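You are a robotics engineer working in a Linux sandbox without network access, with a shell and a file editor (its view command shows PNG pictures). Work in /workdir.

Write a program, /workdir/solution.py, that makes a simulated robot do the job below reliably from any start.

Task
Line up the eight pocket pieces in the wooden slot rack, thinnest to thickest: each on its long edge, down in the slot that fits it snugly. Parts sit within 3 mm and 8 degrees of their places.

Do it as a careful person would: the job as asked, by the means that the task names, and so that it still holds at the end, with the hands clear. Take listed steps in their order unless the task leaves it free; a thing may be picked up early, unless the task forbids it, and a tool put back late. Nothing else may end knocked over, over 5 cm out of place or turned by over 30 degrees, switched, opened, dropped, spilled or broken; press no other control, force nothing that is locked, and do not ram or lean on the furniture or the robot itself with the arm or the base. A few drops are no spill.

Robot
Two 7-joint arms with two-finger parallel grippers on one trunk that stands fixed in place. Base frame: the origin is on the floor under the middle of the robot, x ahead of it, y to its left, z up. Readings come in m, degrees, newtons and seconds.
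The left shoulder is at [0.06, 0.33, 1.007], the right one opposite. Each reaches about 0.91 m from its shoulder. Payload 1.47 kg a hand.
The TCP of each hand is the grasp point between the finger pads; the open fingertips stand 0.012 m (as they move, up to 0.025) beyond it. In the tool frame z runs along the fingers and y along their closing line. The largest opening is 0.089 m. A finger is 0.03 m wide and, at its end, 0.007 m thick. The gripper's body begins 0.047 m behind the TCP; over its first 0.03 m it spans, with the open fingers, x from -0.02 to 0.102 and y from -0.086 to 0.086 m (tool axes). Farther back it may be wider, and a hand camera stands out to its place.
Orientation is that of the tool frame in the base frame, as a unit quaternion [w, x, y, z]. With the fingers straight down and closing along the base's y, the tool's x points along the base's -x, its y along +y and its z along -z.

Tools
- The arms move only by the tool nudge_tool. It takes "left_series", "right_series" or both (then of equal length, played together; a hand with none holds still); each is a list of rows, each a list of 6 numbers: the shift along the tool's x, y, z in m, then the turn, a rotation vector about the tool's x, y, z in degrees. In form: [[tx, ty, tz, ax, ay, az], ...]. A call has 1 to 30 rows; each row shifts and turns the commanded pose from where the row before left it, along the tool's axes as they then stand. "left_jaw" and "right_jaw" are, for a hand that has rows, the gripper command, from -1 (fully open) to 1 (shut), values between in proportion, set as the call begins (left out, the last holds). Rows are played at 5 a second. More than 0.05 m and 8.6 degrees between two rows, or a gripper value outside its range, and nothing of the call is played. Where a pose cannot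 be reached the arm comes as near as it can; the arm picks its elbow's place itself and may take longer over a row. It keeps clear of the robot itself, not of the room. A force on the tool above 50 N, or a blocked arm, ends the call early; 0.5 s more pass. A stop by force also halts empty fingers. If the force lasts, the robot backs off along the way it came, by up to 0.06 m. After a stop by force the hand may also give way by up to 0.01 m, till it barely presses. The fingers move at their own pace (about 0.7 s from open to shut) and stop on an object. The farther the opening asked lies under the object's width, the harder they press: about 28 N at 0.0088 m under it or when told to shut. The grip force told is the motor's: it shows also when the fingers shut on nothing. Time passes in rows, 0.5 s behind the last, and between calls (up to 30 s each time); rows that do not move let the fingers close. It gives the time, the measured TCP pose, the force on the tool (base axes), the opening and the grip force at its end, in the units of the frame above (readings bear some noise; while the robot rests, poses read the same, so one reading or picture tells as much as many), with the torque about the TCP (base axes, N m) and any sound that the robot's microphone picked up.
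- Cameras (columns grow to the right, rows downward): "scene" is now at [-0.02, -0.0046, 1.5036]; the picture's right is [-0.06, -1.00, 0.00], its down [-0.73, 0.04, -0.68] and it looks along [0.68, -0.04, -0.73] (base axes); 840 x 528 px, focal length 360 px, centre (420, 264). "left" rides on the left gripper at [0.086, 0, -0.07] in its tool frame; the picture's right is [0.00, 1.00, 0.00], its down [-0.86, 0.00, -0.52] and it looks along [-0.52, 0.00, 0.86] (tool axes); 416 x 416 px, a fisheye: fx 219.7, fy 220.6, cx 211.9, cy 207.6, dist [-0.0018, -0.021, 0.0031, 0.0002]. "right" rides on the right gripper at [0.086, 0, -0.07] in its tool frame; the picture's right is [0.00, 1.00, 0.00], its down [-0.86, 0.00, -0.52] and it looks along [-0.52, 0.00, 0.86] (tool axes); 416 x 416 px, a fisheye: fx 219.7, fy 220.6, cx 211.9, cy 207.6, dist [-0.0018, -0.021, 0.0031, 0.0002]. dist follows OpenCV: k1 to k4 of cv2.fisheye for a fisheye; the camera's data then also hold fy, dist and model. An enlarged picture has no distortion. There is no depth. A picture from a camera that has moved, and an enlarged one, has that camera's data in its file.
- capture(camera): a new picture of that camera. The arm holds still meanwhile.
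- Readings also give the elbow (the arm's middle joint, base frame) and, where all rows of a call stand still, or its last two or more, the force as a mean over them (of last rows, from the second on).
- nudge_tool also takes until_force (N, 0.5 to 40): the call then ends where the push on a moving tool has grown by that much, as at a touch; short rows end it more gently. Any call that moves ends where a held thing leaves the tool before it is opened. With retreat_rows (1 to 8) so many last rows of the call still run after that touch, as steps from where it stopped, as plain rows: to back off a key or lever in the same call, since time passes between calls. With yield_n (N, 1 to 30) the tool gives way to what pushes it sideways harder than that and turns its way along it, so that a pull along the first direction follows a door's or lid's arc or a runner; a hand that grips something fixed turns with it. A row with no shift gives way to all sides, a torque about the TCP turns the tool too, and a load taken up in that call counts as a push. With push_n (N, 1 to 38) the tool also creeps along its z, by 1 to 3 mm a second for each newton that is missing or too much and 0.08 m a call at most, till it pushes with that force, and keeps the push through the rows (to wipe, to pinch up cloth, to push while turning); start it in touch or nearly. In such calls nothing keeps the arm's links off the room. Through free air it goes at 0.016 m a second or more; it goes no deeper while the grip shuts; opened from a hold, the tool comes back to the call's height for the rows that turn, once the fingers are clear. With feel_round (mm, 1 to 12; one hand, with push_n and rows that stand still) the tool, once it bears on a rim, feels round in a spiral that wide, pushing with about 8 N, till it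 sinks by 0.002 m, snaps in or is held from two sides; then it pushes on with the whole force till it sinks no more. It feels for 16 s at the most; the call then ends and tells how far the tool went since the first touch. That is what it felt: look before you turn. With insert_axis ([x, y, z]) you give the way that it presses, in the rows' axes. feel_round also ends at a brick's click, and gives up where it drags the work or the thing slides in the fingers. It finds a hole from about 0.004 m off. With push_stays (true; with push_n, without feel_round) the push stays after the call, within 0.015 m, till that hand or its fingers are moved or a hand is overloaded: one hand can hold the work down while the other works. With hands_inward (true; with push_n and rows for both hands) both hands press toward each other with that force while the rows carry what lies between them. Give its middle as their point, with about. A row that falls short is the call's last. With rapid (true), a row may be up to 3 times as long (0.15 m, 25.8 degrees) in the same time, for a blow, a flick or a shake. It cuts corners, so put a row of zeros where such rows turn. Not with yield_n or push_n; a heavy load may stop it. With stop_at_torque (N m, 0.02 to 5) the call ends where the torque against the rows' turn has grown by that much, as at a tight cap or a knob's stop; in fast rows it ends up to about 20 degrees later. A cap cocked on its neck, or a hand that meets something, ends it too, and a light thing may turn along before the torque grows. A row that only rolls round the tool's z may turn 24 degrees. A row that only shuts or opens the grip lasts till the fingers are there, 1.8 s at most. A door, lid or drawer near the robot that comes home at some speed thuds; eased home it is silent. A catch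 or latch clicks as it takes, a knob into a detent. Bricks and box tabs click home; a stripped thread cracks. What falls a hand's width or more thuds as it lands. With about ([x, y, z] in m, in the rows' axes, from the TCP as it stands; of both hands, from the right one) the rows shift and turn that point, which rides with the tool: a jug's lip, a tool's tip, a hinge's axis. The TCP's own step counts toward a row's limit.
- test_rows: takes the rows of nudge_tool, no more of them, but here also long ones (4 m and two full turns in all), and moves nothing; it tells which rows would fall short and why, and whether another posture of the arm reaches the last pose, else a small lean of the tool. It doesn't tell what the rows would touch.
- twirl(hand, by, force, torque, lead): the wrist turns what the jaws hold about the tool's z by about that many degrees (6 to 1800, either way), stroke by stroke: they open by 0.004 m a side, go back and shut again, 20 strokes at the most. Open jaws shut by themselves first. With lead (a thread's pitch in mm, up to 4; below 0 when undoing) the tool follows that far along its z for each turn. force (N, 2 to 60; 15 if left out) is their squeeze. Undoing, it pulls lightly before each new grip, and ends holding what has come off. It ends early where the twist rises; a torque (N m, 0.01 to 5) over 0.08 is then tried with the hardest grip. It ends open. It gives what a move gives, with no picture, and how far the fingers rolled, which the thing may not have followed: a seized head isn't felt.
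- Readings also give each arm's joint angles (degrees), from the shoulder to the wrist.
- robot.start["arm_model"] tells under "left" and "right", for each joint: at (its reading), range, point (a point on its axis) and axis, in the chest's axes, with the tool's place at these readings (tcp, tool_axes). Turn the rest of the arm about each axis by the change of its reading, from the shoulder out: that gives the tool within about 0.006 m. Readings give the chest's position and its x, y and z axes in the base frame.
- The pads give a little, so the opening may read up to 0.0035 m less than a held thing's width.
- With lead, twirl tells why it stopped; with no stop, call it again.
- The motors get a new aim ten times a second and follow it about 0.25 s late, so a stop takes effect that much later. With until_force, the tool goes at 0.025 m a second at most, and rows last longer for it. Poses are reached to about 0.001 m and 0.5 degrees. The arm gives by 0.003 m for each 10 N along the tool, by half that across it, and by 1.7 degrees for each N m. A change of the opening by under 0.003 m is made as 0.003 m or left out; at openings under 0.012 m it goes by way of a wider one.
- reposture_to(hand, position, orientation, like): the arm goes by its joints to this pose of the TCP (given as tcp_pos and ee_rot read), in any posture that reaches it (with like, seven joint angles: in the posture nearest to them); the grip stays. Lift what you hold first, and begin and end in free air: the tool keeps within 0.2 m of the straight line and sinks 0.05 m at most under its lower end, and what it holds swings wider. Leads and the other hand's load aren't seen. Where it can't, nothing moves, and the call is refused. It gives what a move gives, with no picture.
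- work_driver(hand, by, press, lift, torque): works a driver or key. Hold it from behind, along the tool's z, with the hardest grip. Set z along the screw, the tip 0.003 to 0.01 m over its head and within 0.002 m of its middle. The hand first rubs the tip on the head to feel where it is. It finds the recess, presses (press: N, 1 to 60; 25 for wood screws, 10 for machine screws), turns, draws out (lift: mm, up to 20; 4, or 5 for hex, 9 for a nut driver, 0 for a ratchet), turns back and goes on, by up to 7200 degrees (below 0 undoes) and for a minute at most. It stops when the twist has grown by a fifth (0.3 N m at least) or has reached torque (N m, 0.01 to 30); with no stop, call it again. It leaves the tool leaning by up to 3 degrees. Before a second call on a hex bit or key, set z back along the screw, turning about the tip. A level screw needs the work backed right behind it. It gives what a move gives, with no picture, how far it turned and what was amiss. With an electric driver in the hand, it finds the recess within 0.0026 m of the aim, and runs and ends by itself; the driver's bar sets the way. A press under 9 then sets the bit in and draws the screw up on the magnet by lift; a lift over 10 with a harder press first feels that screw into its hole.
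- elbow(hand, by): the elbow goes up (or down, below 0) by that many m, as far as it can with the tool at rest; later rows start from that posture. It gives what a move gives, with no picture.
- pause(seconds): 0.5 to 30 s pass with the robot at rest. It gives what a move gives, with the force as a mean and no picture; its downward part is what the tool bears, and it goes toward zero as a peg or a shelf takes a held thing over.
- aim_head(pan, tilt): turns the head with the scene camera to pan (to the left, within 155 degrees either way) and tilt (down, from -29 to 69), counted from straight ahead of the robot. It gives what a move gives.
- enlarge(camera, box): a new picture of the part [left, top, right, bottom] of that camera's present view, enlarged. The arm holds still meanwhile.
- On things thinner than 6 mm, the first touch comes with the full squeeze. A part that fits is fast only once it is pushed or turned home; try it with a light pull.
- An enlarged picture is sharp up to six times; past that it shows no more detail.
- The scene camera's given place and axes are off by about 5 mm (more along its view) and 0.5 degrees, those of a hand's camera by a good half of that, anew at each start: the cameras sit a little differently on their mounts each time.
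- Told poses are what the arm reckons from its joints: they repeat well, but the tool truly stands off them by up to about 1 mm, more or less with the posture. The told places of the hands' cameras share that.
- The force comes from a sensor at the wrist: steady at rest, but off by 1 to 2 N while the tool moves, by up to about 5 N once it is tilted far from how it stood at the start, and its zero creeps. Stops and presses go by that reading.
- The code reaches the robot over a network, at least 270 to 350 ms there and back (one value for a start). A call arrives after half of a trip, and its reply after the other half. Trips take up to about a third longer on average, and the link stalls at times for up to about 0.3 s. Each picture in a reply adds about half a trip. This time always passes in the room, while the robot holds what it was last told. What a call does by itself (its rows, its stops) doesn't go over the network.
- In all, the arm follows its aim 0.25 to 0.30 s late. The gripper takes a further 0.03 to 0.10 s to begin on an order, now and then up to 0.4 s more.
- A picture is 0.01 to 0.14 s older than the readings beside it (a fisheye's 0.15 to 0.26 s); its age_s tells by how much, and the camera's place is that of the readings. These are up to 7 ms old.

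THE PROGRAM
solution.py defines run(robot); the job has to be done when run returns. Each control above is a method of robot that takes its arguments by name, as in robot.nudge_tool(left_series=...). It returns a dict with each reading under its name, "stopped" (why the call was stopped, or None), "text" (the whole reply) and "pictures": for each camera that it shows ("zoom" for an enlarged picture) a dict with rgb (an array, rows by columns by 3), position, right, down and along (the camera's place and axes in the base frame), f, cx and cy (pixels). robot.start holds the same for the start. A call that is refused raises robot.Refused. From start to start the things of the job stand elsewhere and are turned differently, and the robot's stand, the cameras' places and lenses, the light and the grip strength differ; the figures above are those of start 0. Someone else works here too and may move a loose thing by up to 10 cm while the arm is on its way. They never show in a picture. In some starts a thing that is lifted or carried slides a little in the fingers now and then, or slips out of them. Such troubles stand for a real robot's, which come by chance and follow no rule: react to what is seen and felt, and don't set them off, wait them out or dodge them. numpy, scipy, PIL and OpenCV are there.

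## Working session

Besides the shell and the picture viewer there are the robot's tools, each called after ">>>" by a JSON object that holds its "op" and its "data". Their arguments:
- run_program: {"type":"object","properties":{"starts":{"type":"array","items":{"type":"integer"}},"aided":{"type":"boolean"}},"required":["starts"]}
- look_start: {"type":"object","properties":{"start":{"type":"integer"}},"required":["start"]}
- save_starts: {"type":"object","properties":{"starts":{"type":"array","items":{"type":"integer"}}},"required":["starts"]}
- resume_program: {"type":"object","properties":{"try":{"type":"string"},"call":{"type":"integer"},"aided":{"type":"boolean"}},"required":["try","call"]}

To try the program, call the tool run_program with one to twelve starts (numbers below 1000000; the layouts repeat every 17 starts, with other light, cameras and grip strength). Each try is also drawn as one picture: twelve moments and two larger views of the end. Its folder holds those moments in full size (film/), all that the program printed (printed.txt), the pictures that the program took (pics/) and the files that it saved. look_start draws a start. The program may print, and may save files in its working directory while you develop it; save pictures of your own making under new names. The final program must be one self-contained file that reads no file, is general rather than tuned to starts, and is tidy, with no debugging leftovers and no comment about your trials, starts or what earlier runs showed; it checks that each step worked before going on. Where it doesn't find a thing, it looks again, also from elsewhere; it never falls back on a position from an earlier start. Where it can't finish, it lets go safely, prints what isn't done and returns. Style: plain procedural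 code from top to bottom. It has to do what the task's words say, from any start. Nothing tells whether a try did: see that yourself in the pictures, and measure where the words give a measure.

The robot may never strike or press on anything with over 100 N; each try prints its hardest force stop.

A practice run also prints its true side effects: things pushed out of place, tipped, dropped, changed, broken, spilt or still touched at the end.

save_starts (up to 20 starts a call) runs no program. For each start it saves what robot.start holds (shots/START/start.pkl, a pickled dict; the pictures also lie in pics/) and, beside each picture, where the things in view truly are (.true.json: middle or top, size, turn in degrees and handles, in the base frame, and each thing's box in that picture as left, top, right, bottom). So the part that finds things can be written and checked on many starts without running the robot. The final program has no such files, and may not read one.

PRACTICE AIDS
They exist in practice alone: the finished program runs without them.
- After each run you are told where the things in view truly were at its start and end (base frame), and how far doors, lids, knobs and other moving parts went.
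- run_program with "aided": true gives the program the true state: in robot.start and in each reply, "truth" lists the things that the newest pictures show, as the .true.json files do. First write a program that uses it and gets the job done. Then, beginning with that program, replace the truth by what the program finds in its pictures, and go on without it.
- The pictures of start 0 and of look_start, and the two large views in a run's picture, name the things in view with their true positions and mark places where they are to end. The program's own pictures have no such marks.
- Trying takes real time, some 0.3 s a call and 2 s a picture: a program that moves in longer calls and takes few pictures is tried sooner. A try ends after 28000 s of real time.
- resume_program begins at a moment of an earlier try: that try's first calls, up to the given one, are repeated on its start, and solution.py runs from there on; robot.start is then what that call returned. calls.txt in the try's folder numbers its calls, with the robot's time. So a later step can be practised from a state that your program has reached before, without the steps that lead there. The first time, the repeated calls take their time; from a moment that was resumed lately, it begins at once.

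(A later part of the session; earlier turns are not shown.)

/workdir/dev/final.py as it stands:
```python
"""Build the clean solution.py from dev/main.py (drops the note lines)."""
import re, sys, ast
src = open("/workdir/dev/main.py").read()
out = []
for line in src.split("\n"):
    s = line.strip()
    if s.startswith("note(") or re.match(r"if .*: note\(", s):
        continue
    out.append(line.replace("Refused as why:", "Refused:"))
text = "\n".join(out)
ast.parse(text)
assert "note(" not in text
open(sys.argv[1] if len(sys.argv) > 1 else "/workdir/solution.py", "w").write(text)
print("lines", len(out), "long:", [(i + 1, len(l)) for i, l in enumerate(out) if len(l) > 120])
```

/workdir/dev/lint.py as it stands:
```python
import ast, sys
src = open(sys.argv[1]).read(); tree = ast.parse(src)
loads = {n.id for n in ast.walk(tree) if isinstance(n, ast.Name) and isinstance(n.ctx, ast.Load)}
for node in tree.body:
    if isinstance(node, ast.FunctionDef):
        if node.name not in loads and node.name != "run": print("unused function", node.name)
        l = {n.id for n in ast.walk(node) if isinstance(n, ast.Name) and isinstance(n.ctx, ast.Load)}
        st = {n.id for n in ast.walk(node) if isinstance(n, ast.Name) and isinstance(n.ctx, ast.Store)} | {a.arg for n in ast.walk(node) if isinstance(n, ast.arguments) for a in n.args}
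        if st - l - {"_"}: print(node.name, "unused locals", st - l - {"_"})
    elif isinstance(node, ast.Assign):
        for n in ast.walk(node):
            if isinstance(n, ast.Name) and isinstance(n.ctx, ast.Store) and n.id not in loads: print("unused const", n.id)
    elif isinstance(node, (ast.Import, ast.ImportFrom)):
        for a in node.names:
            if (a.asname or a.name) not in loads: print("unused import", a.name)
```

>>> {"op": "run_program", "data": {"starts": [142,143,146,147,149,150,151,152], "aided": true}}

```text
start 142: the program ran to its end; ended at 785 s after 340 calls; force stops 0; side effects: none; picture: runs/032_start142/film.png
truly, at the start (base frame, m): slot rack middle [0.659, 0.087, 0.775], turned -89.0 degrees; bottle opener middle [0.546, -0.286, 0.781], turned -90.0 degrees; key finder middle [0.654, 0.43, 0.783], turned -103.0 degrees; keyring light middle [0.648, -0.21, 0.781], turned 74.0 degrees; pocket loupe middle [0.554, 0.352, 0.783], turned -87.0 degrees; pocket compass middle [0.565, 0.441, 0.784], turned 87.0 degrees; pill case middle [0.635, -0.299, 0.782], turned -107.0 degrees; pocket tape measure middle [0.559, -0.197, 0.785], turned -95.0 degrees; pocket level middle [0.643, 0.341, 0.781], turned -101.0 degrees; line-up parts board middle [0.597, -0.248, 0.764], turned -98.0 degrees
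truly, at the end (base frame, m): slot rack middle [0.659, 0.087, 0.775], turned -89.0 degrees; bottle opener middle [0.664, 0.228, 0.791], turned -89.0 degrees; key finder middle [0.666, 0.194, 0.793], turned -89.0 degrees; keyring light middle [0.667, 0.159, 0.791], turned 91.0 degrees; pocket loupe middle [0.667, 0.122, 0.793], turned -89.0 degrees; pocket compass middle [0.668, 0.083, 0.794], turned 92.0 degrees; pill case middle [0.669, 0.043, 0.792], turned -89.0 degrees; pocket tape measure middle [0.67, 0.0, 0.795], turned -89.0 degrees; pocket level middle [0.671, -0.045, 0.791], turned -89.0 degrees; line-up parts board middle [0.604, 0.391, 0.764], turned -97.0 degrees
truly, parts that move: carabiner gate turns from 0 (shut) to 32 (open) degrees: -0 at the start, -0 to -0 on the way, -0 at the end; lifting lever turns from 0 (shut) to 38 (open) degrees: -0 at the start, -0 to -0 on the way, -0 at the end; gauge plunger slides from 0 (shut) to 30 (open) mm: -0 at the start, -0 to -0 on the way, -0 at the end; tare key slides from 0 (shut) to 2 (open) mm: -0 at the start, -0 to -0 on the way, -0 at the end; scale power key slides from 0 (shut) to 2 (open) mm: -0 at the start, -0 to -0 on the way, -0 at the end; orange pen thumb slider slides from 0 (shut) to 8 (open) mm: 0 at the start, 0 to 0 on the way, 0 at the end; white pen thumb slider slides from 0 (shut) to 8 (open) mm: 0 at the start, 0 to 0 on the way, 0 at the end; fob light button slides from 0 (shut) to 2 (open) mm: -0 at the start, -0 to -0 on the way, -0 at the end
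All eight pieces stand in their slots.

start 143: the program ran to its end; ended at 593 s after 277 calls; force stops 0; side effects: none; picture: runs/032_start143/film.png
truly, at the start (base frame, m): slot rack middle [0.584, -0.007, 0.778], turned 107.0 degrees; bottle opener middle [0.559, -0.411, 0.781], turned -87.0 degrees; key finder middle [0.668, 0.31, 0.783], turned -94.0 degrees; keyring light middle [0.657, -0.329, 0.781], turned 77.0 degrees; pocket loupe middle [0.581, 0.217, 0.783], turned -78.0 degrees; pocket compass middle [0.578, 0.307, 0.784], turned 96.0 degrees; pill case middle [0.649, -0.419, 0.782], turned -104.0 degrees; pocket tape measure middle [0.568, -0.321, 0.785], turned -92.0 degrees; pocket level middle [0.671, 0.22, 0.781], turned -92.0 degrees; line-up parts board middle [0.625, 0.264, 0.764], turned -88.0 degrees
truly, at the end (base frame, m): slot rack middle [0.584, -0.007, 0.778], turned 107.0 degrees; bottle opener middle [0.617, -0.143, 0.791], turned -73.0 degrees; key finder middle [0.608, -0.112, 0.794], turned -73.0 degrees; keyring light middle [0.597, -0.078, 0.793], turned 107.0 degrees; pocket loupe middle [0.586, -0.044, 0.795], turned -73.0 degrees; pocket compass middle [0.575, -0.006, 0.797], turned 107.0 degrees; pill case middle [0.563, 0.034, 0.796], turned -73.0 degrees; pocket tape measure middle [0.552, 0.075, 0.799], turned -74.0 degrees; pocket level middle [0.539, 0.118, 0.797], turned -74.0 degrees; line-up parts board middle [0.608, -0.37, 0.764], turned -95.0 degrees; capsule cap middle [0.77, -0.497, 0.802], turned -90.0 degrees
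truly, parts that move: carabiner gate turns from 0 (shut) to 32 (open) degrees: -0 at the start, -0 to -0 on the way, -0 at the end; lifting lever turns from 0 (shut) to 38 (open) degrees: -0 at the start, -0 to -0 on the way, -0 at the end; tare key slides from 0 (shut) to 2 (open) mm: -0 at the start, -0 to -0 on the way, -0 at the end; scale power key slides from 0 (shut) to 2 (open) mm: -0 at the start, -0 to -0 on the way, -0 at the end; gauge plunger slides from 0 (shut) to 30 (open) mm: -0 at the start, -0 to -0 on the way, -0 at the end; orange pen thumb slider slides from 0 (shut) to 8 (open) mm: 0 at the start, 0 to 0 on the way, 0 at the end; fob light button slides from 0 (shut) to 2 (open) mm: -0 at the start, -0 to -0 on the way, -0 at the end
All eight pieces stand in their slots.

start 146: the program ran to its end; ended at 708 s after 328 calls; force stops 0; side effects: none; picture: runs/032_start146/film.png
truly, at the start (base frame, m): slot rack middle [0.567, -0.06, 0.775], turned -78.0 degrees; bottle opener middle [0.517, -0.423, 0.781], turned -71.0 degrees; key finder middle [0.618, 0.324, 0.783], turned -97.0 degrees; keyring light middle [0.589, -0.318, 0.781], turned 93.0 degrees; pocket loupe middle [0.526, 0.236, 0.783], turned -81.0 degrees; pocket compass middle [0.528, 0.326, 0.784], turned 93.0 degrees; pill case middle [0.606, -0.406, 0.782], turned -88.0 degrees; pocket tape measure middle [0.501, -0.334, 0.785], turned -76.0 degrees; pocket level middle [0.616, 0.234, 0.781], turned -95.0 degrees; line-up parts board middle [0.572, 0.28, 0.764], turned -91.0 degrees; pocket scale middle [0.772, 0.348, 0.769], turned -93.0 degrees; line-up parts board middle [0.553, -0.37, 0.764], turned -79.0 degrees; check weight middle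 [0.795, 0.44, 0.772], turned -90.0 degrees; steel setting block middle [0.808, 0.515, 0.765], turned -78.0 degrees
truly, at the end (base frame, m): slot rack middle [0.567, -0.06, 0.775], turned -78.0 degrees; bottle opener middle [0.547, 0.079, 0.791], turned -78.0 degrees; key finder middle [0.554, 0.046, 0.793], turned -78.0 degrees; keyring light middle [0.56, 0.012, 0.791], turned 102.0 degrees; pocket loupe middle [0.567, -0.025, 0.793], turned -78.0 degrees; pocket compass middle [0.577, -0.062, 0.794], turned -78.0 degrees; pill case middle [0.585, -0.102, 0.792], turned -78.0 degrees; pocket tape measure middle [0.594, -0.144, 0.795], turned 102.0 degrees; pocket level middle [0.603, -0.189, 0.791], turned -78.0 degrees; line-up parts board middle [0.553, -0.37, 0.764], turned -79.0 degrees; capsule cap middle [0.72, -0.497, 0.802], turned -90.0 degrees; pill capsule middle [0.72, -0.497, 0.782], turned -90.0 degrees; yellow fob light middle [0.717, -0.539, 0.768], turned -29.0 degrees; fob light button middle [0.726, -0.544, 0.773], slid to -0.0 (shut 0.0, open 0.002); digital caliper middle [0.732, 0.591, 0.763], turned -88.0 degrees; caliper slider middle [0.739, 0.665, 0.767], slid to -0.0 (shut 0.0, open 0.15)
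truly, parts that move: caliper slider slides from 0 (shut) to 150 (open) mm: -0 at the start, -0 to -0 on the way, -0 at the end; fob light button slides from 0 (shut) to 2 (open) mm: -0 at the start, -0 to -0 on the way, -0 at the end; carabiner gate turns from 0 (shut) to 32 (open) degrees: -0 at the start, -0 to -0 on the way, -0 at the end; lifting lever turns from 0 (shut) to 38 (open) degrees: -0 at the start, -0 to -0 on the way, -0 at the end; tare key slides from 0 (shut) to 2 (open) mm: -0 at the start, -0 to -0 on the way, -0 at the end; scale power key slides from 0 (shut) to 2 (open) mm: -0 at the start, -0 to -0 on the way, -0 at the end; orange pen thumb slider slides from 0 (shut) to 8 (open) mm: 0 at the start, 0 to 0 on the way, 0 at the end
All eight pieces stand in their slots.

start 147: the program ran to its end; ended at 760 s after 335 calls; force stops 0; side effects: none; picture: runs/032_start147/film.png
truly, at the start (base frame, m): slot rack middle [0.591, -0.063, 0.775], turned 94.0 degrees; bottle opener middle [0.561, -0.407, 0.781], turned -76.0 degrees; key finder middle [0.659, 0.329, 0.783], turned -92.0 degrees; keyring light middle [0.641, -0.308, 0.781], turned 88.0 degrees; pocket loupe middle [0.575, 0.234, 0.783], turned -76.0 degrees; pocket compass middle [0.569, 0.324, 0.784], turned 98.0 degrees; pill case middle [0.651, -0.398, 0.782], turned -93.0 degrees; pocket tape measure middle [0.552, -0.318, 0.785], turned -81.0 degrees; pocket level middle [0.665, 0.24, 0.781], turned -90.0 degrees; line-up parts board middle [0.617, 0.282, 0.764], turned -86.0 degrees
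truly, at the end (base frame, m): slot rack middle [0.591, -0.063, 0.775], turned 94.0 degrees; bottle opener middle [0.592, -0.203, 0.791], turned -86.0 degrees; key finder middle [0.591, -0.17, 0.793], turned -86.0 degrees; keyring light middle [0.588, -0.135, 0.791], turned 93.0 degrees; pocket loupe middle [0.585, -0.098, 0.793], turned -86.0 degrees; pocket compass middle [0.583, -0.06, 0.794], turned 94.0 degrees; pill case middle [0.581, -0.018, 0.792], turned -86.0 degrees; pocket tape measure middle [0.578, 0.024, 0.795], turned -87.0 degrees; pocket level middle [0.575, 0.069, 0.791], turned -86.0 degrees; line-up parts board middle [0.601, -0.358, 0.764], turned -84.0 degrees; capsule cap middle [0.77, -0.497, 0.802], turned -90.0 degrees
truly, parts that move: carabiner gate turns from 0 (shut) to 32 (open) degrees: -0 at the start, -0 to -0 on the way, -0 at the end; lifting lever turns from 0 (shut) to 38 (open) degrees: -0 at the start, -0 to -0 on the way, -0 at the end; scale power key slides from 0 (shut) to 2 (open) mm: -0 at the start, -0 to -0 on the way, -0 at the end; tare key slides from 0 (shut) to 2 (open) mm: -0 at the start, -0 to -0 on the way, -0 at the end; orange pen thumb slider slides from 0 (shut) to 8 (open) mm: 0 at the start, 0 to 0 on the way, 0 at the end
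All eight pieces stand in their slots.

start 149: the program ran to its end; ended at 929 s after 403 calls; force stops 0; side effects: none; picture: runs/032_start149/film.png
truly, at the start (base frame, m): slot rack middle [0.727, -0.048, 0.775], turned -100.0 degrees; bottle opener middle [0.657, -0.42, 0.781], turned -75.0 degrees; key finder middle [0.74, 0.306, 0.783], turned -100.0 degrees; keyring light middle [0.736, -0.32, 0.781], turned 89.0 degrees; pocket loupe middle [0.643, 0.223, 0.783], turned -84.0 degrees; pocket compass middle [0.65, 0.312, 0.784], turned 90.0 degrees; pill case middle [0.746, -0.41, 0.782], turned -92.0 degrees; pocket tape measure middle [0.646, -0.331, 0.785], turned -80.0 degrees; pocket level middle [0.733, 0.216, 0.781], turned -98.0 degrees; line-up parts board middle [0.692, 0.264, 0.764], turned -94.0 degrees; line-up parts board middle [0.696, -0.37, 0.764], turned -83.0 degrees
truly, at the end (base frame, m): slot rack middle [0.727, -0.048, 0.775], turned -100.0 degrees; bottle opener middle [0.761, 0.089, 0.791], turned 79.0 degrees; key finder middle [0.755, 0.056, 0.793], turned -100.0 degrees; keyring light middle [0.749, 0.022, 0.791], turned 80.0 degrees; pocket loupe middle [0.741, -0.015, 0.793], turned -100.0 degrees; pocket compass middle [0.735, -0.054, 0.794], turned 80.0 degrees; pill case middle [0.728, -0.093, 0.792], turned -100.0 degrees; pocket tape measure middle [0.718, -0.135, 0.795], turned -100.0 degrees; pocket level middle [0.711, -0.18, 0.791], turned 80.0 degrees
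truly, parts that move: carabiner gate turns from 0 (shut) to 32 (open) degrees: -0 at the start, -0 to -0 on the way, -0 at the end; lifting lever turns from 0 (shut) to 38 (open) degrees: -0 at the start, -0 to -0 on the way, -0 at the end; tare key slides from 0 (shut) to 2 (open) mm: -0 at the start, -0 to -0 on the way, -0 at the end; scale power key slides from 0 (shut) to 2 (open) mm: -0 at the start, -0 to -0 on the way, -0 at the end
All eight pieces stand in their slots.

start 150: the program ran to its end; ended at 761 s after 341 calls; force stops 0; side effects: none; picture: runs/032_start150/film.png
truly, at the start (base frame, m): slot rack middle [0.623, 0.092, 0.775], turned -93.0 degrees; bottle opener middle [0.576, -0.29, 0.781], turned -80.0 degrees; key finder middle [0.655, 0.465, 0.783], turned -102.0 degrees; keyring light middle [0.662, -0.196, 0.781], turned 84.0 degrees; pocket loupe middle [0.556, 0.384, 0.783], turned -86.0 degrees; pocket compass middle [0.565, 0.474, 0.784], turned 88.0 degrees; pill case middle [0.666, -0.286, 0.782], turned -97.0 degrees; pocket tape measure middle [0.573, -0.2, 0.785], turned -85.0 degrees; pocket level middle [0.646, 0.375, 0.781], turned -100.0 degrees; line-up parts board middle [0.606, 0.424, 0.764], turned -96.0 degrees; line-up parts board middle [0.619, -0.243, 0.764], turned -88.0 degrees
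truly, at the end (base frame, m): slot rack middle [0.623, 0.092, 0.775], turned -93.0 degrees; bottle opener middle [0.638, 0.231, 0.791], turned -93.0 degrees; key finder middle [0.637, 0.198, 0.793], turned -93.0 degrees; keyring light middle [0.635, 0.163, 0.791], turned 87.0 degrees; pocket loupe middle [0.634, 0.127, 0.793], turned 87.0 degrees; pocket compass middle [0.632, 0.087, 0.794], turned 87.0 degrees; pill case middle [0.628, 0.047, 0.792], turned 87.0 degrees; pocket tape measure middle [0.627, 0.004, 0.795], turned -93.0 degrees; pocket level middle [0.625, -0.042, 0.791], turned -93.0 degrees; line-up parts board middle [0.606, 0.424, 0.764], turned -96.0 degrees
truly, parts that move: carabiner gate turns from 0 (shut) to 32 (open) degrees: -0 at the start, -0 to -0 on the way, -0 at the end; lifting lever turns from 0 (shut) to 38 (open) degrees: -0 at the start, -0 to -0 on the way, -0 at the end; tare key slides from 0 (shut) to 2 (open) mm: -0 at the start, -0 to -0 on the way, -0 at the end; scale power key slides from 0 (shut) to 2 (open) mm: -0 at the start, -0 to -0 on the way, -0 at the end; fob light button slides from 0 (shut) to 2 (open) mm: -0 at the start, -0 to -0 on the way, -0 at the end; orange pen thumb slider slides from 0 (shut) to 8 (open) mm: 0 at the start, 0 to 0 on the way, 0 at the end
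All eight pieces stand in their slots.

start 151: the program ran to its end; ended at 836 s after 367 calls; force stops 0; side effects: none; picture: runs/032_start151/film.png
truly, at the start (base frame, m): slot rack middle [0.739, 0.042, 0.775], turned -86.0 degrees; bottle opener middle [0.638, -0.327, 0.781], turned -81.0 degrees; key finder middle [0.744, 0.402, 0.783], turned -86.0 degrees; keyring light middle [0.726, -0.236, 0.781], turned 83.0 degrees; pocket loupe middle [0.671, 0.297, 0.783], turned -70.0 degrees; pocket compass middle [0.655, 0.386, 0.784], turned 104.0 degrees; pill case middle [0.728, -0.325, 0.782], turned -98.0 degrees; pocket tape measure middle [0.636, -0.237, 0.785], turned -86.0 degrees; pocket level middle [0.76, 0.313, 0.781], turned -84.0 degrees
truly, at the end (base frame, m): slot rack middle [0.739, 0.042, 0.775], turned -86.0 degrees; bottle opener middle [0.737, 0.182, 0.791], turned -86.0 degrees; key finder middle [0.739, 0.149, 0.793], turned -86.0 degrees; keyring light middle [0.742, 0.115, 0.791], turned 94.0 degrees; pocket loupe middle [0.745, 0.078, 0.793], turned 94.0 degrees; pocket compass middle [0.747, 0.038, 0.794], turned 94.0 degrees; pill case middle [0.75, -0.003, 0.792], turned -86.0 degrees; pocket tape measure middle [0.754, -0.045, 0.795], turned -86.0 degrees; pocket level middle [0.757, -0.09, 0.791], turned -86.0 degrees
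truly, parts that move: carabiner gate turns from 0 (shut) to 32 (open) degrees: -0 at the start, -0 to -0 on the way, -0 at the end; lifting lever turns from 0 (shut) to 38 (open) degrees: -0 at the start, -0 to -0 on the way, -0 at the end; gauge plunger slides from 0 (shut) to 30 (open) mm: -0 at the start, -0 to -0 on the way, -0 at the end; tare key slides from 0 (shut) to 2 (open) mm: -0 at the start, -0 to -0 on the way, -0 at the end; scale power key slides from 0 (shut) to 2 (open) mm: -0 at the start, -0 to -0 on the way, -0 at the end; orange pen thumb slider slides from 0 (shut) to 8 (open) mm: 0 at the start, 0 to 0 on the way, 0 at the end; fob light button slides from 0 (shut) to 2 (open) mm: -0 at the start, -0 to -0 on the way, -0 at the end
All eight pieces stand in their slots.

start 152: the program ran to its end; ended at 738 s after 339 calls; force stops 0; side effects: none; picture: runs/032_start152/film.png
truly, at the start (base frame, m): slot rack middle [0.694, -0.071, 0.778], turned 74.0 degrees; bottle opener middle [0.662, -0.385, 0.781], turned -81.0 degrees; key finder middle [0.735, 0.357, 0.783], turned -93.0 degrees; keyring light middle [0.75, -0.293, 0.781], turned 83.0 degrees; pocket loupe middle [0.651, 0.262, 0.783], turned -77.0 degrees; pocket compass middle [0.646, 0.352, 0.784], turned 97.0 degrees; pill case middle [0.752, -0.383, 0.782], turned -98.0 degrees; pocket tape measure middle [0.66, -0.295, 0.785], turned -86.0 degrees; pocket level middle [0.741, 0.267, 0.781], turned -91.0 degrees; line-up parts board middle [0.693, 0.309, 0.764], turned -87.0 degrees
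truly, at the end (base frame, m): slot rack middle [0.694, -0.071, 0.778], turned 75.0 degrees; bottle opener middle [0.648, -0.203, 0.796], turned -106.0 degrees; key finder middle [0.658, -0.172, 0.798], turned -106.0 degrees; keyring light middle [0.668, -0.138, 0.796], turned 75.0 degrees; pocket loupe middle [0.677, -0.102, 0.796], turned 75.0 degrees; pocket compass middle [0.688, -0.064, 0.797], turned 75.0 degrees; pill case middle [0.698, -0.025, 0.795], turned -105.0 degrees; pocket tape measure middle [0.71, 0.016, 0.796], turned -105.0 degrees; pocket level middle [0.723, 0.059, 0.792], turned -105.0 degrees
truly, parts that move: carabiner gate turns from 0 (shut) to 32 (open) degrees: -0 at the start, -0 to -0 on the way, -0 at the end; tare key slides from 0 (shut) to 2 (open) mm: -0 at the start, -0 to -0 on the way, -0 at the end; scale power key slides from 0 (shut) to 2 (open) mm: -0 at the start, -0 to -0 on the way, -0 at the end; orange pen thumb slider slides from 0 (shut) to 8 (open) mm: 0 at the start, 0 to 0 on the way, 0 at the end; fob light button slides from 0 (shut) to 2 (open) mm: -0 at the start, -0 to -0 on the way, -0 at the end; lifting lever turns from 0 (shut) to 38 (open) degrees: -0 at the start, -0 to -0 on the way, -0 at the end
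All eight pieces stand in their slots.
```

```bash
cd /workdir; python dev/final.py; python dev/lint.py solution.py; grep -n "note\|print\|open(\|pickle\|truth\|start0\|trial" solution.py; python -m py_compile solution.py; cp solution.py dev/clean_v9.py; md5sum solution.py
```

```text
lines 1268 long: []
1256:            print("A move was refused:", reason)
1267:    print("Not in its slot: " + ", ".join(missing) if missing else "All eight pieces stand in their slots.")
0885e9ee38995f532f031f39039beab8  solution.py
```

>>> {"op": "run_program", "data": {"starts": [165,166,167,168,169,170,171,172,173,174,175,176]}}

```text
start 165: the program ran to its end; ended at 372 s after 195 calls; force stops 0; side effects: none; picture: runs/033_start165/film.png
truly, at the start (base frame, m): slot rack middle [0.609, 0.01, 0.775], turned -86.0 degrees; bottle opener middle [0.548, -0.333, 0.781], turned -82.0 degrees; key finder middle [0.643, 0.377, 0.783], turned -99.0 degrees; keyring light middle [0.637, -0.242, 0.781], turned 82.0 degrees; pocket loupe middle [0.549, 0.292, 0.783], turned -83.0 degrees; pocket compass middle [0.553, 0.382, 0.784], turned 91.0 degrees; pill case middle [0.638, -0.332, 0.782], turned -99.0 degrees; pocket tape measure middle [0.547, -0.243, 0.785], turned -87.0 degrees; pocket level middle [0.639, 0.287, 0.781], turned -97.0 degrees; line-up parts board middle [0.596, 0.335, 0.764], turned -93.0 degrees; line-up parts board middle [0.593, -0.287, 0.764], turned -90.0 degrees
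truly, at the end (base frame, m): slot rack middle [0.609, 0.01, 0.775], turned -86.0 degrees; bottle opener middle [0.609, 0.151, 0.791], turned -86.0 degrees; key finder middle [0.611, 0.118, 0.793], turned -86.0 degrees; keyring light middle [0.613, 0.083, 0.791], turned 94.0 degrees; pocket loupe middle [0.615, 0.045, 0.793], turned -86.0 degrees; pocket compass middle [0.618, 0.007, 0.794], turned 94.0 degrees; pill case middle [0.62, -0.034, 0.792], turned -86.0 degrees; pocket tape measure middle [0.624, -0.077, 0.795], turned -86.0 degrees; pocket level middle [0.627, -0.122, 0.791], turned -86.0 degrees; line-up parts board middle [0.596, 0.335, 0.764], turned -93.0 degrees; line-up parts board middle [0.593, -0.287, 0.764], turned -90.0 degrees
truly, parts that move: carabiner gate turns from 0 (shut) to 32 (open) degrees: -0 at the start, -0 to -0 on the way, -0 at the end; lifting lever turns from 0 (shut) to 38 (open) degrees: -0 at the start, -0 to -0 on the way, -0 at the end; tare key slides from 0 (shut) to 2 (open) mm: -0 at the start, -0 to -0 on the way, -0 at the end; scale power key slides from 0 (shut) to 2 (open) mm: -0 at the start, -0 to -0 on the way, -0 at the end
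All eight pieces stand in their slots.

start 166: the program ran to its end; ended at 402 s after 194 calls; force stops 0; side effects: none; picture: runs/033_start166/film.png
truly, at the start (base frame, m): slot rack middle [0.727, -0.048, 0.775], turned -100.0 degrees; bottle opener middle [0.657, -0.42, 0.781], turned -75.0 degrees; key finder middle [0.74, 0.306, 0.783], turned -100.0 degrees; keyring light middle [0.736, -0.32, 0.781], turned 89.0 degrees; pocket loupe middle [0.643, 0.223, 0.783], turned -84.0 degrees; pocket compass middle [0.65, 0.312, 0.784], turned 90.0 degrees; pill case middle [0.746, -0.41, 0.782], turned -92.0 degrees; pocket tape measure middle [0.646, -0.331, 0.785], turned -80.0 degrees; pocket level middle [0.733, 0.216, 0.781], turned -98.0 degrees
truly, at the end (base frame, m): slot rack middle [0.727, -0.048, 0.775], turned -100.0 degrees; bottle opener middle [0.76, 0.089, 0.791], turned -101.0 degrees; key finder middle [0.755, 0.056, 0.793], turned -100.0 degrees; keyring light middle [0.748, 0.022, 0.791], turned 79.0 degrees; pocket loupe middle [0.742, -0.015, 0.793], turned -101.0 degrees; pocket compass middle [0.735, -0.054, 0.794], turned 80.0 degrees; pill case middle [0.726, -0.093, 0.792], turned -101.0 degrees; pocket tape measure middle [0.719, -0.136, 0.795], turned -100.0 degrees; pocket level middle [0.711, -0.18, 0.791], turned -100.0 degrees
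truly, parts that move: carabiner gate turns from 0 (shut) to 32 (open) degrees: -0 at the start, -0 to -0 on the way, -0 at the end; orange pen thumb slider slides from 0 (shut) to 8 (open) mm: 0 at the start, 0 to 0 on the way, 0 at the end; lifting lever turns from 0 (shut) to 38 (open) degrees: -0 at the start, -0 to -0 on the way, -0 at the end; tare key slides from 0 (shut) to 2 (open) mm: -0 at the start, -0 to -0 on the way, -0 at the end; scale power key slides from 0 (shut) to 2 (open) mm: -0 at the start, -0 to -0 on the way, -0 at the end
All eight pieces stand in their slots.

start 167: the program ran to its end; ended at 374 s after 190 calls; force stops 0; side effects: none; picture: runs/033_start167/film.png
truly, at the start (base frame, m): slot rack middle [0.623, 0.092, 0.775], turned -93.0 degrees; bottle opener middle [0.576, -0.29, 0.781], turned -80.0 degrees; key finder middle [0.655, 0.465, 0.783], turned -102.0 degrees; keyring light middle [0.663, -0.196, 0.781], turned 84.0 degrees; pocket loupe middle [0.556, 0.384, 0.783], turned -86.0 degrees; pocket compass middle [0.565, 0.474, 0.784], turned 88.0 degrees; pill case middle [0.666, -0.286, 0.782], turned -97.0 degrees; pocket tape measure middle [0.573, -0.2, 0.785], turned -85.0 degrees; pocket level middle [0.646, 0.375, 0.781], turned -100.0 degrees; line-up parts board middle [0.619, -0.243, 0.764], turned -88.0 degrees
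truly, at the end (base frame, m): slot rack middle [0.623, 0.092, 0.775], turned -93.0 degrees; bottle opener middle [0.639, 0.231, 0.791], turned -93.0 degrees; key finder middle [0.637, 0.198, 0.793], turned -93.0 degrees; keyring light middle [0.635, 0.163, 0.791], turned 87.0 degrees; pocket loupe middle [0.634, 0.126, 0.793], turned -93.0 degrees; pocket compass middle [0.632, 0.087, 0.794], turned 87.0 degrees; pill case middle [0.629, 0.047, 0.792], turned -93.0 degrees; pocket tape measure middle [0.627, 0.004, 0.795], turned -93.0 degrees; pocket level middle [0.625, -0.042, 0.791], turned -93.0 degrees; line-up parts board middle [0.605, 0.425, 0.764], turned -96.0 degrees
truly, parts that move: carabiner gate turns from 0 (shut) to 32 (open) degrees: -0 at the start, -0 to -0 on the way, -0 at the end; lifting lever turns from 0 (shut) to 38 (open) degrees: -0 at the start, -0 to -0 on the way, -0 at the end; tare key slides from 0 (shut) to 2 (open) mm: -0 at the start, -0 to -0 on the way, -0 at the end; scale power key slides from 0 (shut) to 2 (open) mm: -0 at the start, -0 to -0 on the way, -0 at the end; orange pen thumb slider slides from 0 (shut) to 8 (open) mm: 0 at the start, 0 to 0 on the way, 0 at the end
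All eight pieces stand in their slots.

start 168: the program ran to its end; ended at 663 s after 288 calls; force stops 0; side effects: none; picture: runs/033_start168/film.png
truly, at the start (base frame, m): slot rack middle [0.739, 0.041, 0.775], turned -86.0 degrees; bottle opener middle [0.638, -0.327, 0.781], turned -81.0 degrees; key finder middle [0.744, 0.402, 0.783], turned -86.0 degrees; keyring light middle [0.726, -0.236, 0.781], turned 83.0 degrees; pocket loupe middle [0.671, 0.297, 0.783], turned -70.0 degrees; pocket compass middle [0.655, 0.386, 0.784], turned 104.0 degrees; pill case middle [0.728, -0.326, 0.782], turned -98.0 degrees; pocket tape measure middle [0.636, -0.237, 0.785], turned -86.0 degrees; pocket level middle [0.76, 0.313, 0.781], turned -84.0 degrees; line-up parts board middle [0.682, -0.281, 0.764], turned -89.0 degrees
truly, at the end (base frame, m): slot rack middle [0.739, 0.041, 0.775], turned -86.0 degrees; bottle opener middle [0.736, 0.181, 0.791], turned -86.0 degrees; key finder middle [0.74, 0.149, 0.793], turned -86.0 degrees; keyring light middle [0.742, 0.114, 0.791], turned 94.0 degrees; pocket loupe middle [0.745, 0.077, 0.793], turned -86.0 degrees; pocket compass middle [0.748, 0.038, 0.794], turned 94.0 degrees; pill case middle [0.751, -0.003, 0.792], turned 94.0 degrees; pocket tape measure middle [0.754, -0.046, 0.795], turned -86.0 degrees; pocket level middle [0.757, -0.091, 0.791], turned -85.0 degrees
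truly, parts that move: carabiner gate turns from 0 (shut) to 32 (open) degrees: -0 at the start, -0 to -0 on the way, -0 at the end; lifting lever turns from 0 (shut) to 38 (open) degrees: -0 at the start, -0 to -0 on the way, -0 at the end; gauge plunger slides from 0 (shut) to 30 (open) mm: -0 at the start, -0 to -0 on the way, -0 at the end; tare key slides from 0 (shut) to 2 (open) mm: -0 at the start, -0 to -0 on the way, -0 at the end; scale power key slides from 0 (shut) to 2 (open) mm: -0 at the start, -0 to -0 on the way, -0 at the end; orange pen thumb slider slides from 0 (shut) to 8 (open) mm: 0 at the start, 0 to 0 on the way, 0 at the end
All eight pieces stand in their slots.

start 169: the program ran to its end; ended at 427 s after 213 calls; force stops 0; side effects: none; picture: runs/033_start169/film.png
truly, at the start (base frame, m): slot rack middle [0.694, -0.071, 0.778], turned 74.0 degrees; bottle opener middle [0.662, -0.385, 0.781], turned -81.0 degrees; key finder middle [0.735, 0.357, 0.783], turned -93.0 degrees; keyring light middle [0.75, -0.293, 0.781], turned 83.0 degrees; pocket loupe middle [0.651, 0.262, 0.783], turned -77.0 degrees; pocket compass middle [0.646, 0.352, 0.784], turned 97.0 degrees; pill case middle [0.752, -0.383, 0.782], turned -98.0 degrees; pocket tape measure middle [0.66, -0.295, 0.785], turned -86.0 degrees; pocket level middle [0.741, 0.267, 0.781], turned -91.0 degrees; line-up parts board middle [0.693, 0.309, 0.764], turned -87.0 degrees
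truly, at the end (base frame, m): slot rack middle [0.694, -0.071, 0.778], turned 75.0 degrees; bottle opener middle [0.65, -0.203, 0.796], turned -105.0 degrees; key finder middle [0.659, -0.171, 0.798], turned -105.0 degrees; keyring light middle [0.668, -0.138, 0.796], turned 74.0 degrees; pocket loupe middle [0.678, -0.102, 0.796], turned -105.0 degrees; pocket compass middle [0.689, -0.065, 0.797], turned 75.0 degrees; pill case middle [0.699, -0.026, 0.795], turned -106.0 degrees; pocket tape measure middle [0.71, 0.017, 0.796], turned -105.0 degrees; pocket level middle [0.721, 0.06, 0.792], turned -105.0 degrees
truly, parts that move: carabiner gate turns from 0 (shut) to 32 (open) degrees: -0 at the start, -0 to -0 on the way, -0 at the end; orange pen thumb slider slides from 0 (shut) to 8 (open) mm: 0 at the start, 0 to 0 on the way, 0 at the end; tare key slides from 0 (shut) to 2 (open) mm: -0 at the start, -0 to -0 on the way, -0 at the end; caliper slider slides from 0 (shut) to 150 (open) mm: -0 at the start, -0 to -0 on the way, -0 at the end; lifting lever turns from 0 (shut) to 38 (open) degrees: -0 at the start, -0 to -0 on the way, -0 at the end
All eight pieces stand in their slots.

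start 170: the program ran to its end; ended at 378 s after 195 calls; force stops 0; side effects: none; picture: runs/033_start170/film.png
truly, at the start (base frame, m): slot rack middle [0.663, 0.053, 0.778], turned -81.0 degrees; bottle opener middle [0.646, -0.308, 0.781], turned -83.0 degrees; key finder middle [0.749, 0.365, 0.783], turned -94.0 degrees; keyring light middle [0.738, -0.221, 0.781], turned 81.0 degrees; pocket loupe middle [0.661, 0.272, 0.783], turned -78.0 degrees; pocket compass middle [0.659, 0.362, 0.784], turned 96.0 degrees; pill case middle [0.736, -0.311, 0.782], turned -100.0 degrees; pocket tape measure middle [0.648, -0.218, 0.785], turned -88.0 degrees; pocket level middle [0.751, 0.275, 0.781], turned -92.0 degrees
truly, at the end (base frame, m): slot rack middle [0.663, 0.053, 0.778], turned -81.0 degrees; bottle opener middle [0.651, 0.193, 0.796], turned -81.0 degrees; key finder middle [0.655, 0.159, 0.798], turned -81.0 degrees; keyring light middle [0.661, 0.125, 0.796], turned 99.0 degrees; pocket loupe middle [0.667, 0.088, 0.797], turned -81.0 degrees; pocket compass middle [0.672, 0.049, 0.797], turned 99.0 degrees; pill case middle [0.678, 0.009, 0.795], turned -81.0 degrees; pocket tape measure middle [0.686, -0.033, 0.796], turned -81.0 degrees; pocket level middle [0.692, -0.078, 0.792], turned -81.0 degrees
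truly, parts that move: carabiner gate turns from 0 (shut) to 32 (open) degrees: -0 at the start, -0 to -0 on the way, -0 at the end; lifting lever turns from 0 (shut) to 38 (open) degrees: -0 at the start, -0 to -0 on the way, -0 at the end; tare key slides from 0 (shut) to 2 (open) mm: -0 at the start, -0 to -0 on the way, -0 at the end; scale power key slides from 0 (shut) to 2 (open) mm: -0 at the start, -0 to -0 on the way, -0 at the end
All eight pieces stand in their slots.

start 171: the program ran to its end; ended at 362 s after 193 calls; force stops 0; side effects: none; picture: runs/033_start171/film.png
truly, at the start (base frame, m): slot rack middle [0.542, -0.04, 0.778], turned 77.0 degrees; bottle opener middle [0.498, -0.354, 0.781], turned -81.0 degrees; key finder middle [0.603, 0.317, 0.783], turned -107.0 degrees; keyring light middle [0.585, -0.262, 0.781], turned 83.0 degrees; pocket loupe middle [0.497, 0.246, 0.783], turned -91.0 degrees; pocket compass middle [0.515, 0.334, 0.784], turned 83.0 degrees; pill case middle [0.588, -0.352, 0.782], turned -98.0 degrees; pocket tape measure middle [0.495, -0.264, 0.785], turned -86.0 degrees; pocket level middle [0.586, 0.229, 0.781], turned -105.0 degrees; line-up parts board middle [0.55, 0.282, 0.764], turned -101.0 degrees; line-up parts board middle [0.541, -0.308, 0.764], turned -89.0 degrees
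truly, at the end (base frame, m): slot rack middle [0.542, -0.04, 0.778], turned 77.0 degrees; bottle opener middle [0.502, -0.174, 0.796], turned -103.0 degrees; key finder middle [0.51, -0.142, 0.798], turned -103.0 degrees; keyring light middle [0.517, -0.107, 0.796], turned 77.0 degrees; pocket loupe middle [0.527, -0.072, 0.796], turned -103.0 degrees; pocket compass middle [0.536, -0.034, 0.797], turned 77.0 degrees; pill case middle [0.544, 0.007, 0.795], turned -103.0 degrees; pocket tape measure middle [0.555, 0.048, 0.796], turned -103.0 degrees; pocket level middle [0.566, 0.091, 0.792], turned -103.0 degrees; line-up parts board middle [0.542, -0.308, 0.764], turned -89.0 degrees; capsule cap middle [0.72, -0.447, 0.802], turned -90.0 degrees; yellow fob light middle [0.717, -0.489, 0.768], turned -29.0 degrees; fob light button middle [0.726, -0.494, 0.773], slid to -0.0 (shut 0.0, open 0.002); pill capsule middle [0.72, -0.447, 0.782], turned -90.0 degrees; digital caliper middle [0.732, 0.641, 0.763], turned -88.0 degrees; line-up parts board middle [0.55, 0.281, 0.764], turned -101.0 degrees
truly, parts that move: caliper slider slides from 0 (shut) to 150 (open) mm: -0 at the start, -0 to -0 on the way, -0 at the end; fob light button slides from 0 (shut) to 2 (open) mm: -0 at the start, -0 to -0 on the way, -0 at the end; carabiner gate turns from 0 (shut) to 32 (open) degrees: -0 at the start, -0 to -0 on the way, -0 at the end; orange pen thumb slider slides from 0 (shut) to 8 (open) mm: 0 at the start, 0 to 0 on the way, 0 at the end; tare key slides from 0 (shut) to 2 (open) mm: -0 at the start, -0 to -0 on the way, -0 at the end; lifting lever turns from 0 (shut) to 38 (open) degrees: -0 at the start, -0 to -0 on the way, -0 at the end; gauge plunger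 slides from 0 (shut) to 30 (open) mm: -0 at the start, -0 to -0 on the way, -0 at the end
All eight pieces stand in their slots.

start 172: the program ran to its end; ended at 434 s after 216 calls; force stops 0; side effects: none; picture: runs/033_start172/film.png
truly, at the start (base frame, m): slot rack middle [0.531, 0.006, 0.775], turned 109.0 degrees; bottle opener middle [0.517, -0.373, 0.781], turned -75.0 degrees; key finder middle [0.594, 0.378, 0.783], turned -103.0 degrees; keyring light middle [0.595, -0.273, 0.781], turned 89.0 degrees; pocket loupe middle [0.494, 0.299, 0.783], turned -87.0 degrees; pocket compass middle [0.504, 0.389, 0.784], turned 87.0 degrees; pill case middle [0.606, -0.362, 0.782], turned -92.0 degrees; pocket tape measure middle [0.506, -0.283, 0.785], turned -80.0 degrees; pocket level middle [0.583, 0.289, 0.781], turned -101.0 degrees; line-up parts board middle [0.556, -0.323, 0.764], turned -83.0 degrees; line-up parts board middle [0.544, 0.339, 0.764], turned -97.0 degrees
truly, at the end (base frame, m): slot rack middle [0.531, 0.006, 0.775], turned 109.0 degrees; bottle opener middle [0.571, -0.128, 0.791], turned -71.0 degrees; key finder middle [0.56, -0.097, 0.793], turned -71.0 degrees; keyring light middle [0.549, -0.064, 0.791], turned 109.0 degrees; pocket loupe middle [0.535, -0.03, 0.793], turned -71.0 degrees; pocket compass middle [0.523, 0.007, 0.794], turned 109.0 degrees; pill case middle [0.51, 0.047, 0.792], turned -71.0 degrees; pocket tape measure middle [0.494, 0.087, 0.795], turned -71.0 degrees; pocket level middle [0.48, 0.129, 0.791], turned -71.0 degrees; line-up parts board middle [0.544, 0.339, 0.764], turned -97.0 degrees; line-up parts board middle [0.556, -0.323, 0.764], turned -83.0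 degrees; capsule cap middle [0.72, -0.447, 0.802], turned -90.0 degrees; yellow fob light middle [0.717, -0.489, 0.768], turned -29.0 degrees; fob light button middle [0.726, -0.494, 0.773], slid to -0.0 (shut 0.0, open 0.002); pill capsule middle [0.72, -0.447, 0.782], turned -90.0 degrees; digital caliper middle [0.732, 0.641, 0.763], turned -88.0 degrees
truly, parts that move: caliper slider slides from 0 (shut) to 150 (open) mm: -0 at the start, -0 to -0 on the way, -0 at the end; fob light button slides from 0 (shut) to 2 (open) mm: -0 at the start, -0 to -0 on the way, -0 at the end; carabiner gate turns from 0 (shut) to 32 (open) degrees: -0 at the start, -0 to -0 on the way, -0 at the end; tare key slides from 0 (shut) to 2 (open) mm: -0 at the start, -0 to -0 on the way, -0 at the end; lifting lever turns from 0 (shut) to 38 (open) degrees: -0 at the start, -0 to -0 on the way, -0 at the end; orange pen thumb slider slides from 0 (shut) to 8 (open) mm: 0 at the start, 0 to 0 on the way, 0 at the end
All eight pieces stand in their slots.

start 173: the program ran to its end; ended at 982 s after 411 calls; force stops 0; side effects: lineup tape on the floor; picture: runs/033_start173/film.png
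truly, at the start (base frame, m): slot rack middle [0.6, 0.103, 0.775], turned -93.0 degrees; bottle opener middle [0.506, -0.234, 0.781], turned -81.0 degrees; key finder middle [0.606, 0.492, 0.783], turned -97.0 degrees; keyring light middle [0.595, -0.142, 0.781], turned 83.0 degrees; pocket loupe middle [0.514, 0.404, 0.783], turned -81.0 degrees; pocket compass middle [0.516, 0.494, 0.784], turned 93.0 degrees; pill case middle [0.596, -0.232, 0.782], turned -98.0 degrees; pocket tape measure middle [0.505, -0.144, 0.785], turned -86.0 degrees; pocket level middle [0.604, 0.402, 0.781], turned -95.0 degrees; line-up parts board middle [0.56, 0.448, 0.764], turned -91.0 degrees; line-up parts board middle [0.551, -0.188, 0.764], turned -89.0 degrees
truly, at the end (base frame, m): slot rack middle [0.6, 0.103, 0.775], turned -93.0 degrees; bottle opener middle [0.615, 0.243, 0.791], turned -93.0 degrees; key finder middle [0.614, 0.21, 0.793], turned -93.0 degrees; keyring light middle [0.612, 0.175, 0.791], turned 87.0 degrees; pocket loupe middle [0.611, 0.138, 0.793], turned -93.0 degrees; pocket compass middle [0.607, 0.098, 0.794], turned 87.0 degrees; pill case middle [0.605, 0.058, 0.792], turned -93.0 degrees; pocket tape measure middle [0.387, -0.037, 0.01], turned 30.0 degrees; pocket level middle [0.602, -0.03, 0.791], turned -93.0 degrees; line-up parts board middle [0.56, 0.448, 0.764], turned -91.0 degrees; scale power key middle [0.73, 0.534, 0.777], slid to -0.0 (shut 0.0, open 0.002); tare key middle [0.726, 0.466, 0.777], slid to -0.0 (shut 0.0, open 0.002)
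truly, parts that move: scale power key slides from 0 (shut) to 2 (open) mm: -0 at the start, -0 to -0 on the way, -0 at the end; tare key slides from 0 (shut) to 2 (open) mm: -0 at the start, -0 to -0 on the way, -0 at the end; carabiner gate turns from 0 (shut) to 32 (open) degrees: -0 at the start, -0 to -0 on the way, -0 at the end; lifting lever turns from 0 (shut) to 38 (open) degrees: -0 at the start, -0 to -0 on the way, -0 at the end; gauge plunger slides from 0 (shut) to 30 (open) mm: -0 at the start, -0 to -0 on the way, -0 at the end; fob light button slides from 0 (shut) to 2 (open) mm: -0 at the start, -0 to -0 on the way, -0 at the end; orange pen thumb slider slides from 0 (shut) to 8 (open) mm: 0 at the start, 0 to 0 on the way, 0 at the end
Not in its slot: pocket tape measure

start 174: the program ran to its end; ended at 378 s after 187 calls; force stops 0; side effects: none; picture: runs/033_start174/film.png
truly, at the start (base frame, m): slot rack middle [0.661, 0.037, 0.775], turned -93.0 degrees; bottle opener middle [0.565, -0.295, 0.781], turned -82.0 degrees; key finder middle [0.654, 0.394, 0.783], turned -99.0 degrees; keyring light middle [0.655, -0.205, 0.781], turned 82.0 degrees; pocket loupe middle [0.559, 0.309, 0.783], turned -83.0 degrees; pocket compass middle [0.564, 0.399, 0.784], turned 91.0 degrees; pill case middle [0.655, -0.295, 0.782], turned -99.0 degrees; pocket tape measure middle [0.565, -0.205, 0.785], turned -87.0 degrees; pocket level middle [0.649, 0.304, 0.781], turned -97.0 degrees; line-up parts board middle [0.61, -0.25, 0.764], turned -90.0 degrees; line-up parts board middle [0.607, 0.351, 0.764], turned -93.0 degrees
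truly, at the end (base frame, m): slot rack middle [0.661, 0.037, 0.775], turned -93.0 degrees; bottle opener middle [0.676, 0.177, 0.791], turned -93.0 degrees; key finder middle [0.674, 0.144, 0.793], turned -93.0 degrees; keyring light middle [0.672, 0.109, 0.791], turned 87.0 degrees; pocket loupe middle [0.671, 0.072, 0.793], turned -93.0 degrees; pocket compass middle [0.669, 0.033, 0.794], turned 87.0 degrees; pill case middle [0.667, -0.008, 0.792], turned -93.0 degrees; pocket tape measure middle [0.664, -0.051, 0.795], turned -93.0 degrees; pocket level middle [0.663, -0.097, 0.791], turned -93.0 degrees; line-up parts board middle [0.607, 0.351, 0.764], turned -93.0 degrees
truly, parts that move: carabiner gate turns from 0 (shut) to 32 (open) degrees: -0 at the start, -0 to -0 on the way, -0 at the end; lifting lever turns from 0 (shut) to 38 (open) degrees: -0 at the start, -0 to -0 on the way, -0 at the end; gauge plunger slides from 0 (shut) to 30 (open) mm: -0 at the start, -0 to -0 on the way, -0 at the end; tare key slides from 0 (shut) to 2 (open) mm: -0 at the start, -0 to -0 on the way, -0 at the end; scale power key slides from 0 (shut) to 2 (open) mm: -0 at the start, -0 to -0 on the way, -0 at the end; orange pen thumb slider slides from 0 (shut) to 8 (open) mm: 0 at the start, 0 to 0 on the way, 0 at the end; white pen thumb slider slides from 0 (shut) to 8 (open) mm: 0 at the start, 0 to 0 on the way, 0 at the end
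All eight pieces stand in their slots.

start 175: the program ran to its end; ended at 438 s after 215 calls; force stops 0; side effects: none; picture: runs/033_start175/film.png
truly, at the start (base frame, m): slot rack middle [0.697, 0.026, 0.778], turned -96.0 degrees; bottle opener middle [0.64, -0.289, 0.781], turned -82.0 degrees; key finder middle [0.762, 0.427, 0.783], turned -95.0 degrees; keyring light middle [0.729, -0.198, 0.781], turned 82.0 degrees; pocket loupe middle [0.672, 0.336, 0.783], turned -79.0 degrees; pocket compass middle [0.672, 0.426, 0.784], turned 95.0 degrees; pill case middle [0.73, -0.288, 0.782], turned -99.0 degrees; pocket tape measure middle [0.639, -0.199, 0.785], turned -87.0 degrees; pocket level middle [0.762, 0.337, 0.781], turned -93.0 degrees
truly, at the end (base frame, m): slot rack middle [0.697, 0.026, 0.778], turned -96.0 degrees; bottle opener middle [0.719, 0.164, 0.791], turned -96.0 degrees; key finder middle [0.717, 0.132, 0.794], turned -96.0 degrees; keyring light middle [0.713, 0.097, 0.793], turned 84.0 degrees; pocket loupe middle [0.71, 0.06, 0.795], turned -96.0 degrees; pocket compass middle [0.706, 0.022, 0.797], turned 84.0 degrees; pill case middle [0.7, -0.019, 0.796], turned -96.0 degrees; pocket tape measure middle [0.697, -0.062, 0.799], turned -96.0 degrees; pocket level middle [0.692, -0.107, 0.797], turned -96.0 degrees
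truly, parts that move: carabiner gate turns from 0 (shut) to 32 (open) degrees: -0 at the start, -0 to -0 on the way, -0 at the end; orange pen thumb slider slides from 0 (shut) to 8 (open) mm: 0 at the start, 0 to 0 on the way, 0 at the end; lifting lever turns from 0 (shut) to 38 (open) degrees: -0 at the start, -0 to -0 on the way, -0 at the end; tare key slides from 0 (shut) to 2 (open) mm: -0 at the start, -0 to -0 on the way, -0 at the end; gauge plunger slides from 0 (shut) to 30 (open) mm: -0 at the start, -0 to -0 on the way, -0 at the end; caliper slider slides from 0 (shut) to 150 (open) mm: -0 at the start, -0 to -0 on the way, -0 at the end
All eight pieces stand in their slots.

start 176: the program ran to its end; ended at 382 s after 195 calls; force stops 0; side effects: none; picture: runs/033_start176/film.png
truly, at the start (base frame, m): slot rack middle [0.659, 0.087, 0.775], turned -89.0 degrees; bottle opener middle [0.546, -0.286, 0.781], turned -90.0 degrees; key finder middle [0.654, 0.43, 0.783], turned -103.0 degrees; keyring light middle [0.648, -0.21, 0.781], turned 74.0 degrees; pocket loupe middle [0.554, 0.352, 0.783], turned -87.0 degrees; pocket compass middle [0.565, 0.441, 0.784], turned 87.0 degrees; pill case middle [0.635, -0.299, 0.782], turned -107.0 degrees; pocket tape measure middle [0.559, -0.197, 0.785], turned -95.0 degrees; pocket level middle [0.643, 0.341, 0.781], turned -101.0 degrees; line-up parts board middle [0.604, 0.391, 0.764], turned -97.0 degrees; line-up parts board middle [0.597, -0.248, 0.764], turned -98.0 degrees
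truly, at the end (base frame, m): slot rack middle [0.659, 0.087, 0.775], turned -89.0 degrees; bottle opener middle [0.665, 0.228, 0.791], turned -89.0 degrees; key finder middle [0.666, 0.194, 0.793], turned -89.0 degrees; keyring light middle [0.667, 0.159, 0.791], turned 91.0 degrees; pocket loupe middle [0.666, 0.122, 0.793], turned -89.0 degrees; pocket compass middle [0.668, 0.084, 0.794], turned 91.0 degrees; pill case middle [0.669, 0.042, 0.792], turned -89.0 degrees; pocket tape measure middle [0.67, 0.0, 0.795], turned -89.0 degrees; pocket level middle [0.671, -0.046, 0.791], turned -89.0 degrees; line-up parts board middle [0.604, 0.391, 0.764], turned -97.0 degrees
truly, parts that move: carabiner gate turns from 0 (shut) to 32 (open) degrees: -0 at the start, -0 to -0 on the way, -0 at the end; lifting lever turns from 0 (shut) to 38 (open) degrees: -0 at the start, -0 to -0 on the way, -0 at the end; gauge plunger slides from 0 (shut) to 30 (open) mm: -0 at the start, -0 to -0 on the way, -0 at the end; tare key slides from 0 (shut) to 2 (open) mm: -0 at the start, -0 to -0 on the way, -0 at the end; scale power key slides from 0 (shut) to 2 (open) mm: -0 at the start, -0 to -0 on the way, -0 at the end; orange pen thumb slider slides from 0 (shut) to 8 (open) mm: 0 at the start, 0 to 0 on the way, 0 at the end; white pen thumb slider slides from 0 (shut) to 8 (open) mm: 0 at the start, 0 to 0 on the way, 0 at the end
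All eight pieces stand in their slots.
```

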